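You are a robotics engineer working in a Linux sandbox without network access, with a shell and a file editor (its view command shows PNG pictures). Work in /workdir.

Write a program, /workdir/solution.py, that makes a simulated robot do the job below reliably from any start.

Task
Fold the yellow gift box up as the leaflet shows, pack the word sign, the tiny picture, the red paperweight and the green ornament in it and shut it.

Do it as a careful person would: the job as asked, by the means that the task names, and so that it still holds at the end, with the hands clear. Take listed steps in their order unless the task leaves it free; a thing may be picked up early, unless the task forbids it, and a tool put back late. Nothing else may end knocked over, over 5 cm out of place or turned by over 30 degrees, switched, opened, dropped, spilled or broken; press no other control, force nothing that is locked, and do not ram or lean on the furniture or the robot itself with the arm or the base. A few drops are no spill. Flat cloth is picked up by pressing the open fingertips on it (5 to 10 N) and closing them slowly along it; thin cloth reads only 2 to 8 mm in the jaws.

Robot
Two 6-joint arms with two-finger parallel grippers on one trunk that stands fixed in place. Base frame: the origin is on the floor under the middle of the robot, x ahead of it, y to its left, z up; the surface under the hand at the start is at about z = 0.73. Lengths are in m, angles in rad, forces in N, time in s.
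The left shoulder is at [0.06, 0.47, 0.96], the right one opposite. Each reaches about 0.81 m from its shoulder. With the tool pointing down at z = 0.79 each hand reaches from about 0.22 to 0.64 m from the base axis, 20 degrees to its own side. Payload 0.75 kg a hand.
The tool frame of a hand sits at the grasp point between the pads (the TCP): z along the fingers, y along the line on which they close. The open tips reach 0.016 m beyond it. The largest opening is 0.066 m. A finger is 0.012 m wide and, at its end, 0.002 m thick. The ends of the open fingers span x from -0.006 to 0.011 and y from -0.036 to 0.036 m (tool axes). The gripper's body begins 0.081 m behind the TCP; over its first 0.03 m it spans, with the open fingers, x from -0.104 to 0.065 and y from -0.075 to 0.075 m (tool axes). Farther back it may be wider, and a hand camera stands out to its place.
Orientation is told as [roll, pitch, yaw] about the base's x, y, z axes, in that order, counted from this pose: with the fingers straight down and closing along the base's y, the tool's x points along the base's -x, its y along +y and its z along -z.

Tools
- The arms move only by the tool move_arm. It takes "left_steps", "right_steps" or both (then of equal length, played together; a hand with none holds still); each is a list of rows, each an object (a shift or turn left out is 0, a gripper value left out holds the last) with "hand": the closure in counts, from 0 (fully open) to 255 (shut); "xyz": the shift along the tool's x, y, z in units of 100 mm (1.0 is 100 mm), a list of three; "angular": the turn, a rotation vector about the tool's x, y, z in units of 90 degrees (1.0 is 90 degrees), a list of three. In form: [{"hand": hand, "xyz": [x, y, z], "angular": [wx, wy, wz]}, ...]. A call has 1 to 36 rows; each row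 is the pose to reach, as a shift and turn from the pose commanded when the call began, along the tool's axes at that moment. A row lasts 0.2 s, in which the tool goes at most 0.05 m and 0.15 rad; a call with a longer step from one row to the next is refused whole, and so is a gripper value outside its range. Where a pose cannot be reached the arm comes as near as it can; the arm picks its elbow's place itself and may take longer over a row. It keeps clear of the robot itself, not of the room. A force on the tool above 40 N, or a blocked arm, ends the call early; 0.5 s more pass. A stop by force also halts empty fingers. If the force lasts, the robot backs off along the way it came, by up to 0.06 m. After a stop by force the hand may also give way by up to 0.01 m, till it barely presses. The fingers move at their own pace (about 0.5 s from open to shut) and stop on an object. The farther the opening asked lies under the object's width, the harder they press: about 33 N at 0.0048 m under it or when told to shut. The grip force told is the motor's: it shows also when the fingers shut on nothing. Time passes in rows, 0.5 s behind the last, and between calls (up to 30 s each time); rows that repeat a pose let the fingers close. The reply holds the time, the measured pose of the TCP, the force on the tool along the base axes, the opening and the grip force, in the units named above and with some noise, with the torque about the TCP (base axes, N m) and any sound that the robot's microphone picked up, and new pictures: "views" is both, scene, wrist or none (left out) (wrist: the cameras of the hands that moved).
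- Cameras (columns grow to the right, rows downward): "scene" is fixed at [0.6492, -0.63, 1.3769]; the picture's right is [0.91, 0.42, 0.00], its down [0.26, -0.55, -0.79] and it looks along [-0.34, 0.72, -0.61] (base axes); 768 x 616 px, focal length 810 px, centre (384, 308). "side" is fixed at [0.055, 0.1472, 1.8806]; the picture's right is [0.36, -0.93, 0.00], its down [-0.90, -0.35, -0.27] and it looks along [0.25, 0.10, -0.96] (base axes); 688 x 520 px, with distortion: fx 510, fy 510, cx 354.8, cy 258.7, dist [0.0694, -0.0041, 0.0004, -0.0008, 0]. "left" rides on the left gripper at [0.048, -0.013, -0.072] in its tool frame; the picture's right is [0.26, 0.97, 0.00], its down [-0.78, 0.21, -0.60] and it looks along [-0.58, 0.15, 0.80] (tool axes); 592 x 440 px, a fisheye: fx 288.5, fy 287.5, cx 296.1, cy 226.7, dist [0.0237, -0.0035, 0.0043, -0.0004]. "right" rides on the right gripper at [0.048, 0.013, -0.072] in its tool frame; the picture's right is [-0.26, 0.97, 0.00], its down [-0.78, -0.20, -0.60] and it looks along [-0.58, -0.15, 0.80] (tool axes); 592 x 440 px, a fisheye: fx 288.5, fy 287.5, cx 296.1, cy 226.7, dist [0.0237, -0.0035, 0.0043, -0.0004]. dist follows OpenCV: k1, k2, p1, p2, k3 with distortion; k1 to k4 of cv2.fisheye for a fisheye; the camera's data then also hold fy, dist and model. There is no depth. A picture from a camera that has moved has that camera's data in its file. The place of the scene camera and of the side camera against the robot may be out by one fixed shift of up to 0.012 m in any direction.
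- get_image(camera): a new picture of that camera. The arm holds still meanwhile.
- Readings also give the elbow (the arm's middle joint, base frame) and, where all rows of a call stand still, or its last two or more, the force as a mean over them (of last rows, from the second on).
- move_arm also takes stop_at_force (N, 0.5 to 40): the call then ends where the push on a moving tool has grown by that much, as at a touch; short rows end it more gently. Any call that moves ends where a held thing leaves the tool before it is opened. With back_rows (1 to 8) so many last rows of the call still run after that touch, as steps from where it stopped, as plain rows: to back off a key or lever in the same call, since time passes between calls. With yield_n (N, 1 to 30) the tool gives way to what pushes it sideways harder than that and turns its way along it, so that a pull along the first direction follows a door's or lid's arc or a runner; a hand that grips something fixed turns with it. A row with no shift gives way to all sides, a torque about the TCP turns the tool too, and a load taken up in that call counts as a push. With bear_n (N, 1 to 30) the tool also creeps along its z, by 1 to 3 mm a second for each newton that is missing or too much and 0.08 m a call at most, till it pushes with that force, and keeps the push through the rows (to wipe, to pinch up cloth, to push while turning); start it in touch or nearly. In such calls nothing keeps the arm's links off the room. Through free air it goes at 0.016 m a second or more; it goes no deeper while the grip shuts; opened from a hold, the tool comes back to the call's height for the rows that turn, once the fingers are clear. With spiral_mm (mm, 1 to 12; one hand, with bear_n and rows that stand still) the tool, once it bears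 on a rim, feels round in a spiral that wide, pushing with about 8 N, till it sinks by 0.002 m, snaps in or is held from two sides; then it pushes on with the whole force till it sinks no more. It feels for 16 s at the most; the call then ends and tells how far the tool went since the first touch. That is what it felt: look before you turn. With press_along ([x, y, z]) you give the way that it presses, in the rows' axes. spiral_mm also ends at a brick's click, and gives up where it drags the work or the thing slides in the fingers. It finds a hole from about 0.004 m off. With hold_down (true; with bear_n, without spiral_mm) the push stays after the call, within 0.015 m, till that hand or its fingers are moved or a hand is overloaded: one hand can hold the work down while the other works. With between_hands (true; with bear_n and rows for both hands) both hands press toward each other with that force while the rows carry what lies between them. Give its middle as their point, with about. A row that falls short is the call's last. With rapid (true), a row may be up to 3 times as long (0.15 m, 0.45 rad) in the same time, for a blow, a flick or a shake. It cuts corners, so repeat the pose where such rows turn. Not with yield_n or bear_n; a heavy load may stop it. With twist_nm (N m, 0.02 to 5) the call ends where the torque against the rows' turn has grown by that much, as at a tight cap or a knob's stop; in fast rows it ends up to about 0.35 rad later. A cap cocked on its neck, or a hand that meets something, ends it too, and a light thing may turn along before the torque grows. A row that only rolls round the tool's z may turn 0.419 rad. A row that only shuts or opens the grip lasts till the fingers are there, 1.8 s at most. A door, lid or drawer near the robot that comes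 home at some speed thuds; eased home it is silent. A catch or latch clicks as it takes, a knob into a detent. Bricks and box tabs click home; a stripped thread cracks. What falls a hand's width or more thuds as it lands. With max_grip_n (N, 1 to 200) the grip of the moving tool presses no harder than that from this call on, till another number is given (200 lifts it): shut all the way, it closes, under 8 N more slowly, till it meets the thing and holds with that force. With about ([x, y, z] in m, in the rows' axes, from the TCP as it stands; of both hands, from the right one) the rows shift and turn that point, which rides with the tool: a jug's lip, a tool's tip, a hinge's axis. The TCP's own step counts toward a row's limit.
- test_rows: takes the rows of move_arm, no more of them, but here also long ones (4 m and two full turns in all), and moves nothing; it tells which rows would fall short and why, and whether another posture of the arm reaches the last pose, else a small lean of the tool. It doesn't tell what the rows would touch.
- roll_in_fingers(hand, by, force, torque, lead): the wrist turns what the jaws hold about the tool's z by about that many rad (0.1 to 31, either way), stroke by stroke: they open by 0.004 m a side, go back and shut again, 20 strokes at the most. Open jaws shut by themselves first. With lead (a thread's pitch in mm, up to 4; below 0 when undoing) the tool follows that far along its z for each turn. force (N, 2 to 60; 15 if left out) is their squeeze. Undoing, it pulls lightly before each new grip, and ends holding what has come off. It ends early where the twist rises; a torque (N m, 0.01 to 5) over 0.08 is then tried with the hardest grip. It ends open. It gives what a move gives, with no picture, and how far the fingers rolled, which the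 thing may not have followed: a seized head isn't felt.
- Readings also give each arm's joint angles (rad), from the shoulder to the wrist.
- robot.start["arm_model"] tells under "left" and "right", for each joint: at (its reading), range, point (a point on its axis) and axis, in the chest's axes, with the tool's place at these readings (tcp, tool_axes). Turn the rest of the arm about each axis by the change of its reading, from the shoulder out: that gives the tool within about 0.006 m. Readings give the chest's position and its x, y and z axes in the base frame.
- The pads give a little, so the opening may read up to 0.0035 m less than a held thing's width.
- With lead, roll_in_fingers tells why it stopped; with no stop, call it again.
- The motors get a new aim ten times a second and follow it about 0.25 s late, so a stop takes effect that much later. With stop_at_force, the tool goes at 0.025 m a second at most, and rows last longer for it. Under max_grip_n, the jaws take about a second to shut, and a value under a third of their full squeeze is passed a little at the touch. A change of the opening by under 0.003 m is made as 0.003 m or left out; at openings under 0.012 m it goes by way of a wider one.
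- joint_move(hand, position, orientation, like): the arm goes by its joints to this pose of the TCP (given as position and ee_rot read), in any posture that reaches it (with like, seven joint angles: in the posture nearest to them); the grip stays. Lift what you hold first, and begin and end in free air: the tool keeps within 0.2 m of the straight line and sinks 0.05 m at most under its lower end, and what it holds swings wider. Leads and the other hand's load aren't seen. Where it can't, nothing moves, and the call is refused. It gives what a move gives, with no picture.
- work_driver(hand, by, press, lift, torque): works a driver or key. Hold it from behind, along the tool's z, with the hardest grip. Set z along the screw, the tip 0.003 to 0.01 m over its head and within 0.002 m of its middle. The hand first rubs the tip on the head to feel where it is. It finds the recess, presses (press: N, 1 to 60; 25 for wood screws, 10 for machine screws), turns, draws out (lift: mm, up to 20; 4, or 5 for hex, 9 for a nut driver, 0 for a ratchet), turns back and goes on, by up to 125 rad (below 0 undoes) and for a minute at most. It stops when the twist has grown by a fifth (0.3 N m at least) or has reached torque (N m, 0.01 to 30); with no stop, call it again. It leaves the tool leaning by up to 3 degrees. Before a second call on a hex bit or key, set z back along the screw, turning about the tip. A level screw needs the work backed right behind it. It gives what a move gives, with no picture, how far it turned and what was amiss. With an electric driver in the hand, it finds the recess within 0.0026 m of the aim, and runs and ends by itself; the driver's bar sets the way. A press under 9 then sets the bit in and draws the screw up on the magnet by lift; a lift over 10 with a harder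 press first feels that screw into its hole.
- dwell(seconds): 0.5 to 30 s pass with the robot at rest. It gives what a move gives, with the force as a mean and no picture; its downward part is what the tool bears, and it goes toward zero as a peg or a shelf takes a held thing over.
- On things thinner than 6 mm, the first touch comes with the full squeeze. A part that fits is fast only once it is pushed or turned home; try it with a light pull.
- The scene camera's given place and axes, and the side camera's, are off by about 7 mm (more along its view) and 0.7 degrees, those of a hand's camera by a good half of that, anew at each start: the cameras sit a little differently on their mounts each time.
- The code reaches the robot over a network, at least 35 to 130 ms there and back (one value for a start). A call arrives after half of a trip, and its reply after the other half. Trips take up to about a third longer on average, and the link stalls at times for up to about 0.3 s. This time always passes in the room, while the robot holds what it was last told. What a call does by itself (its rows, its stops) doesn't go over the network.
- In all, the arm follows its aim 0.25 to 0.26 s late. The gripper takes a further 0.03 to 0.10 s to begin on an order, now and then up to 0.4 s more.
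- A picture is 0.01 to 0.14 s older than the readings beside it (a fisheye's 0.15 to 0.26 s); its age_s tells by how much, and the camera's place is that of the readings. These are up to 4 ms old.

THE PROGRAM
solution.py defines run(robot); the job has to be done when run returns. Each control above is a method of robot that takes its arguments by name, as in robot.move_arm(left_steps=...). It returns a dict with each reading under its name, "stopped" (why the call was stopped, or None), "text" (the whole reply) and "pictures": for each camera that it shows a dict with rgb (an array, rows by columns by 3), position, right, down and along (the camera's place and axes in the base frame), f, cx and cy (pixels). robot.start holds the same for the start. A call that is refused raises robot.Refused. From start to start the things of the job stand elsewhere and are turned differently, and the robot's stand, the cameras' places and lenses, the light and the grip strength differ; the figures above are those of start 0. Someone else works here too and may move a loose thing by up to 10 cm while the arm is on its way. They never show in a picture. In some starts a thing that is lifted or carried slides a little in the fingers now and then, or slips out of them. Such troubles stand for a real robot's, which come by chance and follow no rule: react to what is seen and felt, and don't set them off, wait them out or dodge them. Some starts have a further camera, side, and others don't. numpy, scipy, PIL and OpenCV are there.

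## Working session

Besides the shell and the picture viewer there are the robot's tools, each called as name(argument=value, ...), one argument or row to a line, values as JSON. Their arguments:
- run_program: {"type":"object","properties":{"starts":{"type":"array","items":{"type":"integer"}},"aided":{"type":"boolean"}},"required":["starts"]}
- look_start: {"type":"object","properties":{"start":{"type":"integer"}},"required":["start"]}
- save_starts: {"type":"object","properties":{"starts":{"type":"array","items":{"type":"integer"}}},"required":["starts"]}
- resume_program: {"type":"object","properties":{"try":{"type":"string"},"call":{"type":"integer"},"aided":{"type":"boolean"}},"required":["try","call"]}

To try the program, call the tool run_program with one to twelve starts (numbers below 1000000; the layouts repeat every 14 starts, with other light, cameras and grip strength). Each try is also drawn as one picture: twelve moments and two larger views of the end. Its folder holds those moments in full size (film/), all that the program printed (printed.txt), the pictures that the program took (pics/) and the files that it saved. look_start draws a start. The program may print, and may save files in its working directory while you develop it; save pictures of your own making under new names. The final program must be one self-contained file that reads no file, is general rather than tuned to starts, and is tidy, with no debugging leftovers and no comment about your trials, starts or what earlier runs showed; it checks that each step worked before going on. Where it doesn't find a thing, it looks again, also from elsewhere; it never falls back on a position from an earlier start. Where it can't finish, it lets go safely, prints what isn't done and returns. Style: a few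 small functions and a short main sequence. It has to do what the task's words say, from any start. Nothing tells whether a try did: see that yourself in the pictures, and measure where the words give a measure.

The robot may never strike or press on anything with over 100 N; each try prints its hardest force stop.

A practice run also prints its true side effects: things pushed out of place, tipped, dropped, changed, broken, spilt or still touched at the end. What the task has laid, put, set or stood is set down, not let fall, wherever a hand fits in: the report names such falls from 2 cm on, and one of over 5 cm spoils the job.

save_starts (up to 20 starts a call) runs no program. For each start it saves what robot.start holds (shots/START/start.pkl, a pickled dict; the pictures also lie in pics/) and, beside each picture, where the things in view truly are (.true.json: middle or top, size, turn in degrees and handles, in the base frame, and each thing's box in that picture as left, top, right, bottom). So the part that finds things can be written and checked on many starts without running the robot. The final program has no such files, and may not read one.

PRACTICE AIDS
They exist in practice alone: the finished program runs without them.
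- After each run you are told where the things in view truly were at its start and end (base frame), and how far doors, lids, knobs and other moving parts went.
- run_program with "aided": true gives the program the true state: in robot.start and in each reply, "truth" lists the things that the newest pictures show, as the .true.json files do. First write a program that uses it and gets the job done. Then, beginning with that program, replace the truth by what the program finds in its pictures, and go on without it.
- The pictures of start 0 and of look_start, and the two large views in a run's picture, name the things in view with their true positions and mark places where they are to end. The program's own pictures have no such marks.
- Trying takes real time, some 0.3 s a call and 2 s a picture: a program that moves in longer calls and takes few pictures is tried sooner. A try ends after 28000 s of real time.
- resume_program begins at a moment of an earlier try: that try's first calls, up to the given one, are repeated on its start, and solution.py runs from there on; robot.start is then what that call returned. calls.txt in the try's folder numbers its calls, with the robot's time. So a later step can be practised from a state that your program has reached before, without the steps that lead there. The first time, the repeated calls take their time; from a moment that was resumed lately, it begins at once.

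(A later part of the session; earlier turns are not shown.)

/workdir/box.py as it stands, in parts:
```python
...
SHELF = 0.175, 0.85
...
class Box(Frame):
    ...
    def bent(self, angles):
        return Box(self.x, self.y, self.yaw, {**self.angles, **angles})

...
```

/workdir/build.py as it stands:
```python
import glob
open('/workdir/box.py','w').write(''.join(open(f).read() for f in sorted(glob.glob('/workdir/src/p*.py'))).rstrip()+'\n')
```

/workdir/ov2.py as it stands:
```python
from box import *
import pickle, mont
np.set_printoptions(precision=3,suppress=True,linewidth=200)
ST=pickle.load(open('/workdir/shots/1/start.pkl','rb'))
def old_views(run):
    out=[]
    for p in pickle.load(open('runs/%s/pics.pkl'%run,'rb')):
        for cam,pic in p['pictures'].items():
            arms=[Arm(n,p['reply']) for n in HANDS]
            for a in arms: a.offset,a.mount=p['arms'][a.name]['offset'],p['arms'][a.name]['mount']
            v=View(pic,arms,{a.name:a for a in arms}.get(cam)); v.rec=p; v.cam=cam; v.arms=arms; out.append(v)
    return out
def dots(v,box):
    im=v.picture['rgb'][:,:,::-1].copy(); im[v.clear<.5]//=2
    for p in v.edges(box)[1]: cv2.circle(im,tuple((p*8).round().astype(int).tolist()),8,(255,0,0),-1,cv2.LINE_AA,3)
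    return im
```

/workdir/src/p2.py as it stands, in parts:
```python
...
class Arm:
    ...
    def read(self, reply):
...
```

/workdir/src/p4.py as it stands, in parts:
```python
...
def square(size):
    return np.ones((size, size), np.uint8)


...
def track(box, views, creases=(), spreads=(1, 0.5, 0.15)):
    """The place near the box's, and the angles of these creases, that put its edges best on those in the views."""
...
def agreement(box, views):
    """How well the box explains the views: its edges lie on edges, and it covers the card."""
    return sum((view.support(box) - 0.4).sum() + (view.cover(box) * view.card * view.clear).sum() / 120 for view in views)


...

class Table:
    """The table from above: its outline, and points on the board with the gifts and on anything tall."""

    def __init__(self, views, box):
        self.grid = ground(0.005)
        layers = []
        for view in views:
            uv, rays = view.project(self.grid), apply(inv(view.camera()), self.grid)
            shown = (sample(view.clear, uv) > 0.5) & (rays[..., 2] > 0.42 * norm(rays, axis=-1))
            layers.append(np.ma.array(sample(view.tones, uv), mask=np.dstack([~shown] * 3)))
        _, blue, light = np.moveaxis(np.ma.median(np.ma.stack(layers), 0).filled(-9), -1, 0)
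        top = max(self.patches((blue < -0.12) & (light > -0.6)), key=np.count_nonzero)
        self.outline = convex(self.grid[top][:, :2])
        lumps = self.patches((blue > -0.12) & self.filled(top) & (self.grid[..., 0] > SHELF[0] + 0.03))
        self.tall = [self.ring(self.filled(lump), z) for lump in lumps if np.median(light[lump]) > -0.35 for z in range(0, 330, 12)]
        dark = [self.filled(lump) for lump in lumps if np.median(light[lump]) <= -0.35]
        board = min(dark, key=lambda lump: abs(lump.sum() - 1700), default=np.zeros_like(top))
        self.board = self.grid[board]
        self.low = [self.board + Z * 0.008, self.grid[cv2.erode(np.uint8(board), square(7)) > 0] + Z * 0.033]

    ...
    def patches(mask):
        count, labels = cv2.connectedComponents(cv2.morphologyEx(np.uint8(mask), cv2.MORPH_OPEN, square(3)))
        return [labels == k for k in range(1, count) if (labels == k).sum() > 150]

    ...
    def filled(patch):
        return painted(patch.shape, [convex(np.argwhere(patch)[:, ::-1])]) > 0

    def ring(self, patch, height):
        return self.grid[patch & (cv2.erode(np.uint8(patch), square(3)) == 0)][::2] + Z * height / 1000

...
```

```bash
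cd /workdir && grep -n "def tool\|def place" -A2 see.py && python3 - <<'E'
import re
s=open('src/p4.py').read()
old=s[s.index("        lumps = self.patches("):s.index("        self.board = self.grid[board]")]
new='''        inside = (cv2.erode(np.uint8(self.filled(top)), square(3)) > 0) & (self.grid[..., 0] > SHELF[0] + 0.03)
        pale = self.patches(inside & (blue > -0.12) & (light > -0.35))
        self.tall = [self.ring(self.filled(patch), z) for patch in pale for z in range(0, 330, 12)]
        dark = [self.filled(patch) for patch in self.patches(inside & (light < -0.4))]
        board = min(dark, key=lambda patch: abs(patch.sum() - 1700), default=np.zeros_like(top))
'''
s=s.replace(old,new)
s=s.replace('''class Table:''','''def recognise(box, views, creases):
    """The box's place near where it was, and the angles of these creases, as the views show them."""
    box = track(box, views)
    for name in creases:
        angles = range(-54 if 'ear' in name else -6, 121, 6)
        box = max([box] + [box.bent({name: angle}) for angle in angles], key=lambda guess: agreement(guess, views))
    return track(box, views, creases, (0.5, 0.15))


class Table:''')
open('src/p4.py','w').write(s)
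E
python3 build.py && python3 t6.py
```

```text
0 -5 17 2 | -2 4 0.5 0.96 cert 0.87 1525 room 48 t 1.6 1.4 0.3
2 -11 -3 -1 | -3 -1 -0.4 0.97 cert 0.87 1636 room 39 t 1.6 1.5 0.3
3 -2 -4 -1 | 0 4 1.2 0.94 cert 0.81 1521 room 15 t 1.8 1.7 0.3
4 -1 4 1 | -5 -2 -0.4 0.94 cert 0.76 976 room 41 t 1.7 1.6 0.3
5 16 3 1 | -2 -2 -0.1 0.95 cert 0.90 1630 room 31 t 1.9 1.6 0.3
6 10 -3 1 | 3 2 0.1 0.97 cert 0.89 1674 room 60 t 2.3 1.8 0.3
7 -7 -7 -1 | 4 3 -0.6 0.96 cert 0.91 1655 room 60 t 1.9 1.8 0.3
8 -2 6 0 | -3 -1 0.4 0.94 cert 0.86 1609 room 54 t 2.6 2.1 0.4
9 -7 1 1 | 9 0 -0.2 0.97 cert 0.91 1554 room 53 t 2.2 2.7 0.3
10 6 11 -2 | 2 0 0.5 0.97 cert 0.91 1648 room 23 t 2.4 1.9 0.3
11 -2 -6 0 | 2 5 0.6 0.97 cert 0.91 1589 room 19 t 2.0 2.8 0.4
13 -7 1 -2 | 2 1 -0.3 0.95 cert 0.88 1055 room 60 t 2.4 2.4 0.4
```

View /workdir/pics/m.png

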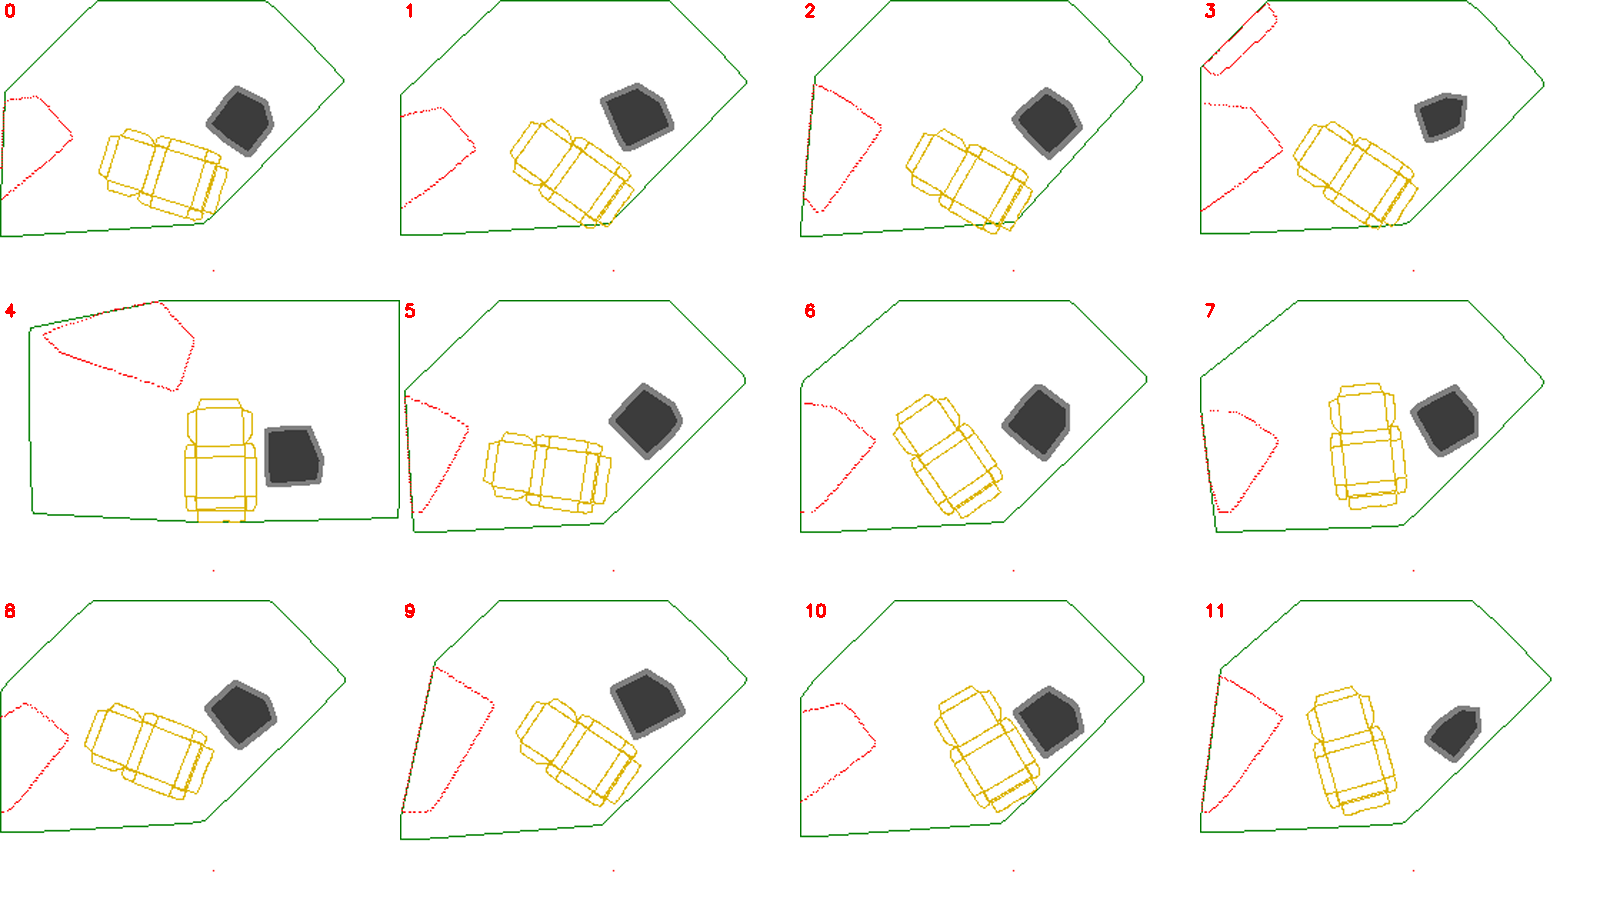

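```bash
cd /workdir; grep -n "def tool\|def place" -A2 *.py | grep -v "^box.py" | cut -c1-220; python3 - <<'E'
import re
s=open('src/p4.py').read()
old=s[s.index("        lumps = self.patches("):s.index("        self.board = self.grid[board]")]
new='''        inside = (cv2.erode(np.uint8(self.filled(top)), square(3)) > 0) & (self.grid[..., 0] > SHELF[0] + 0.03)
        pale = self.patches(inside & (blue > -0.12) & (light > -0.35))
        self.tall = [self.ring(self.filled(patch), z) for patch in pale for z in range(0, 330, 12)]
        dark = [self.filled(patch) for patch in self.patches(inside & (light < -0.4))]
        board = min(dark, key=lambda patch: abs(patch.sum() - 1700), default=np.zeros_like(top))
'''
s=s.replace(old,new)
s=s.replace('''class Table:''','''def recognise(box, views, creases):
    """The box's place near where it was, and the angles of these creases, as the views show them."""
    box = track(box, views)
    for name in creases:
        angles = range(-54 if 'ear' in name else -6, 121, 6)
        box = max([box] + [box.bent({name: angle}) for angle in angles], key=lambda guess: agreement(guess, views))
    return track(box, views, creases, (0.5, 0.15))


class Table:''')
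open('src/p4.py','w').write(s)
E
python3 build.py && python3 t6.py | cut -d'|' -f2; python3 -c "
import cv2; im=cv2.imread('pics/m.png'); cv2.imwrite('pics/m.png',cv2.resize(im,None,fx=.7,fy=.7,interpolation=cv2.INTER_AREA))"
```

```text
--
lib.py:39:def tool(z,y):
lib.py-40-    z=unit(z); y=unit(np.asarray(y)-np.dot(y,z)*z); return np.array([np.cross(y,z),y,z]).T
lib.py-41-def lerp(A,B,t):
--
rig.py:156:    def tool(self, p, R, point=TIP): return self.T @ pose((np.asarray(p) - R @ point) / 1000, R)
rig.py:157:    def place(self, arm, point=TIP): return apply(inv(self.T) @ arm.pose, np.asarray(point) / 1000) * 1000
rig.py-158-def block(x, y, z, step=12):
rig.py-159-    axes = [np.linspace(a, b, int((b - a) / step) + 2) for a, b in (x, y, z)]
 -2 4 0.5 0.96 cert 0.87 1596 room 39 t 3.2 2.6 0.6
 -3 -1 -0.4 0.97 cert 0.87 1738 room 39 t 2.6 2.5 0.5
 0 4 1.2 0.94 cert 0.81 1794 room 15 t 2.7 2.6 0.5
 -5 -2 -0.4 0.94 cert 0.76 1664 room 41 t 2.5 2.6 0.5
 -2 -2 -0.1 0.95 cert 0.90 1811 room 23 t 2.3 1.8 0.3
 3 2 0.1 0.97 cert 0.89 1814 room 60 t 3.2 3.3 0.6
 4 3 -0.6 0.96 cert 0.91 1821 room 60 t 3.3 3.4 0.5
 -3 -1 0.4 0.94 cert 0.86 1655 room 53 t 3.3 3.4 0.5
 9 0 -0.2 0.97 cert 0.91 1754 room 42 t 3.2 3.4 0.6
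 2 0 0.5 0.97 cert 0.91 1776 room 16 t 3.1 3.4 0.6
 2 5 0.6 0.97 cert 0.91 1763 room 11 t 3.1 3.3 0.5
 2 1 -0.3 0.95 cert 0.88 1817 room 60 t 2.9 2.0 0.5
```

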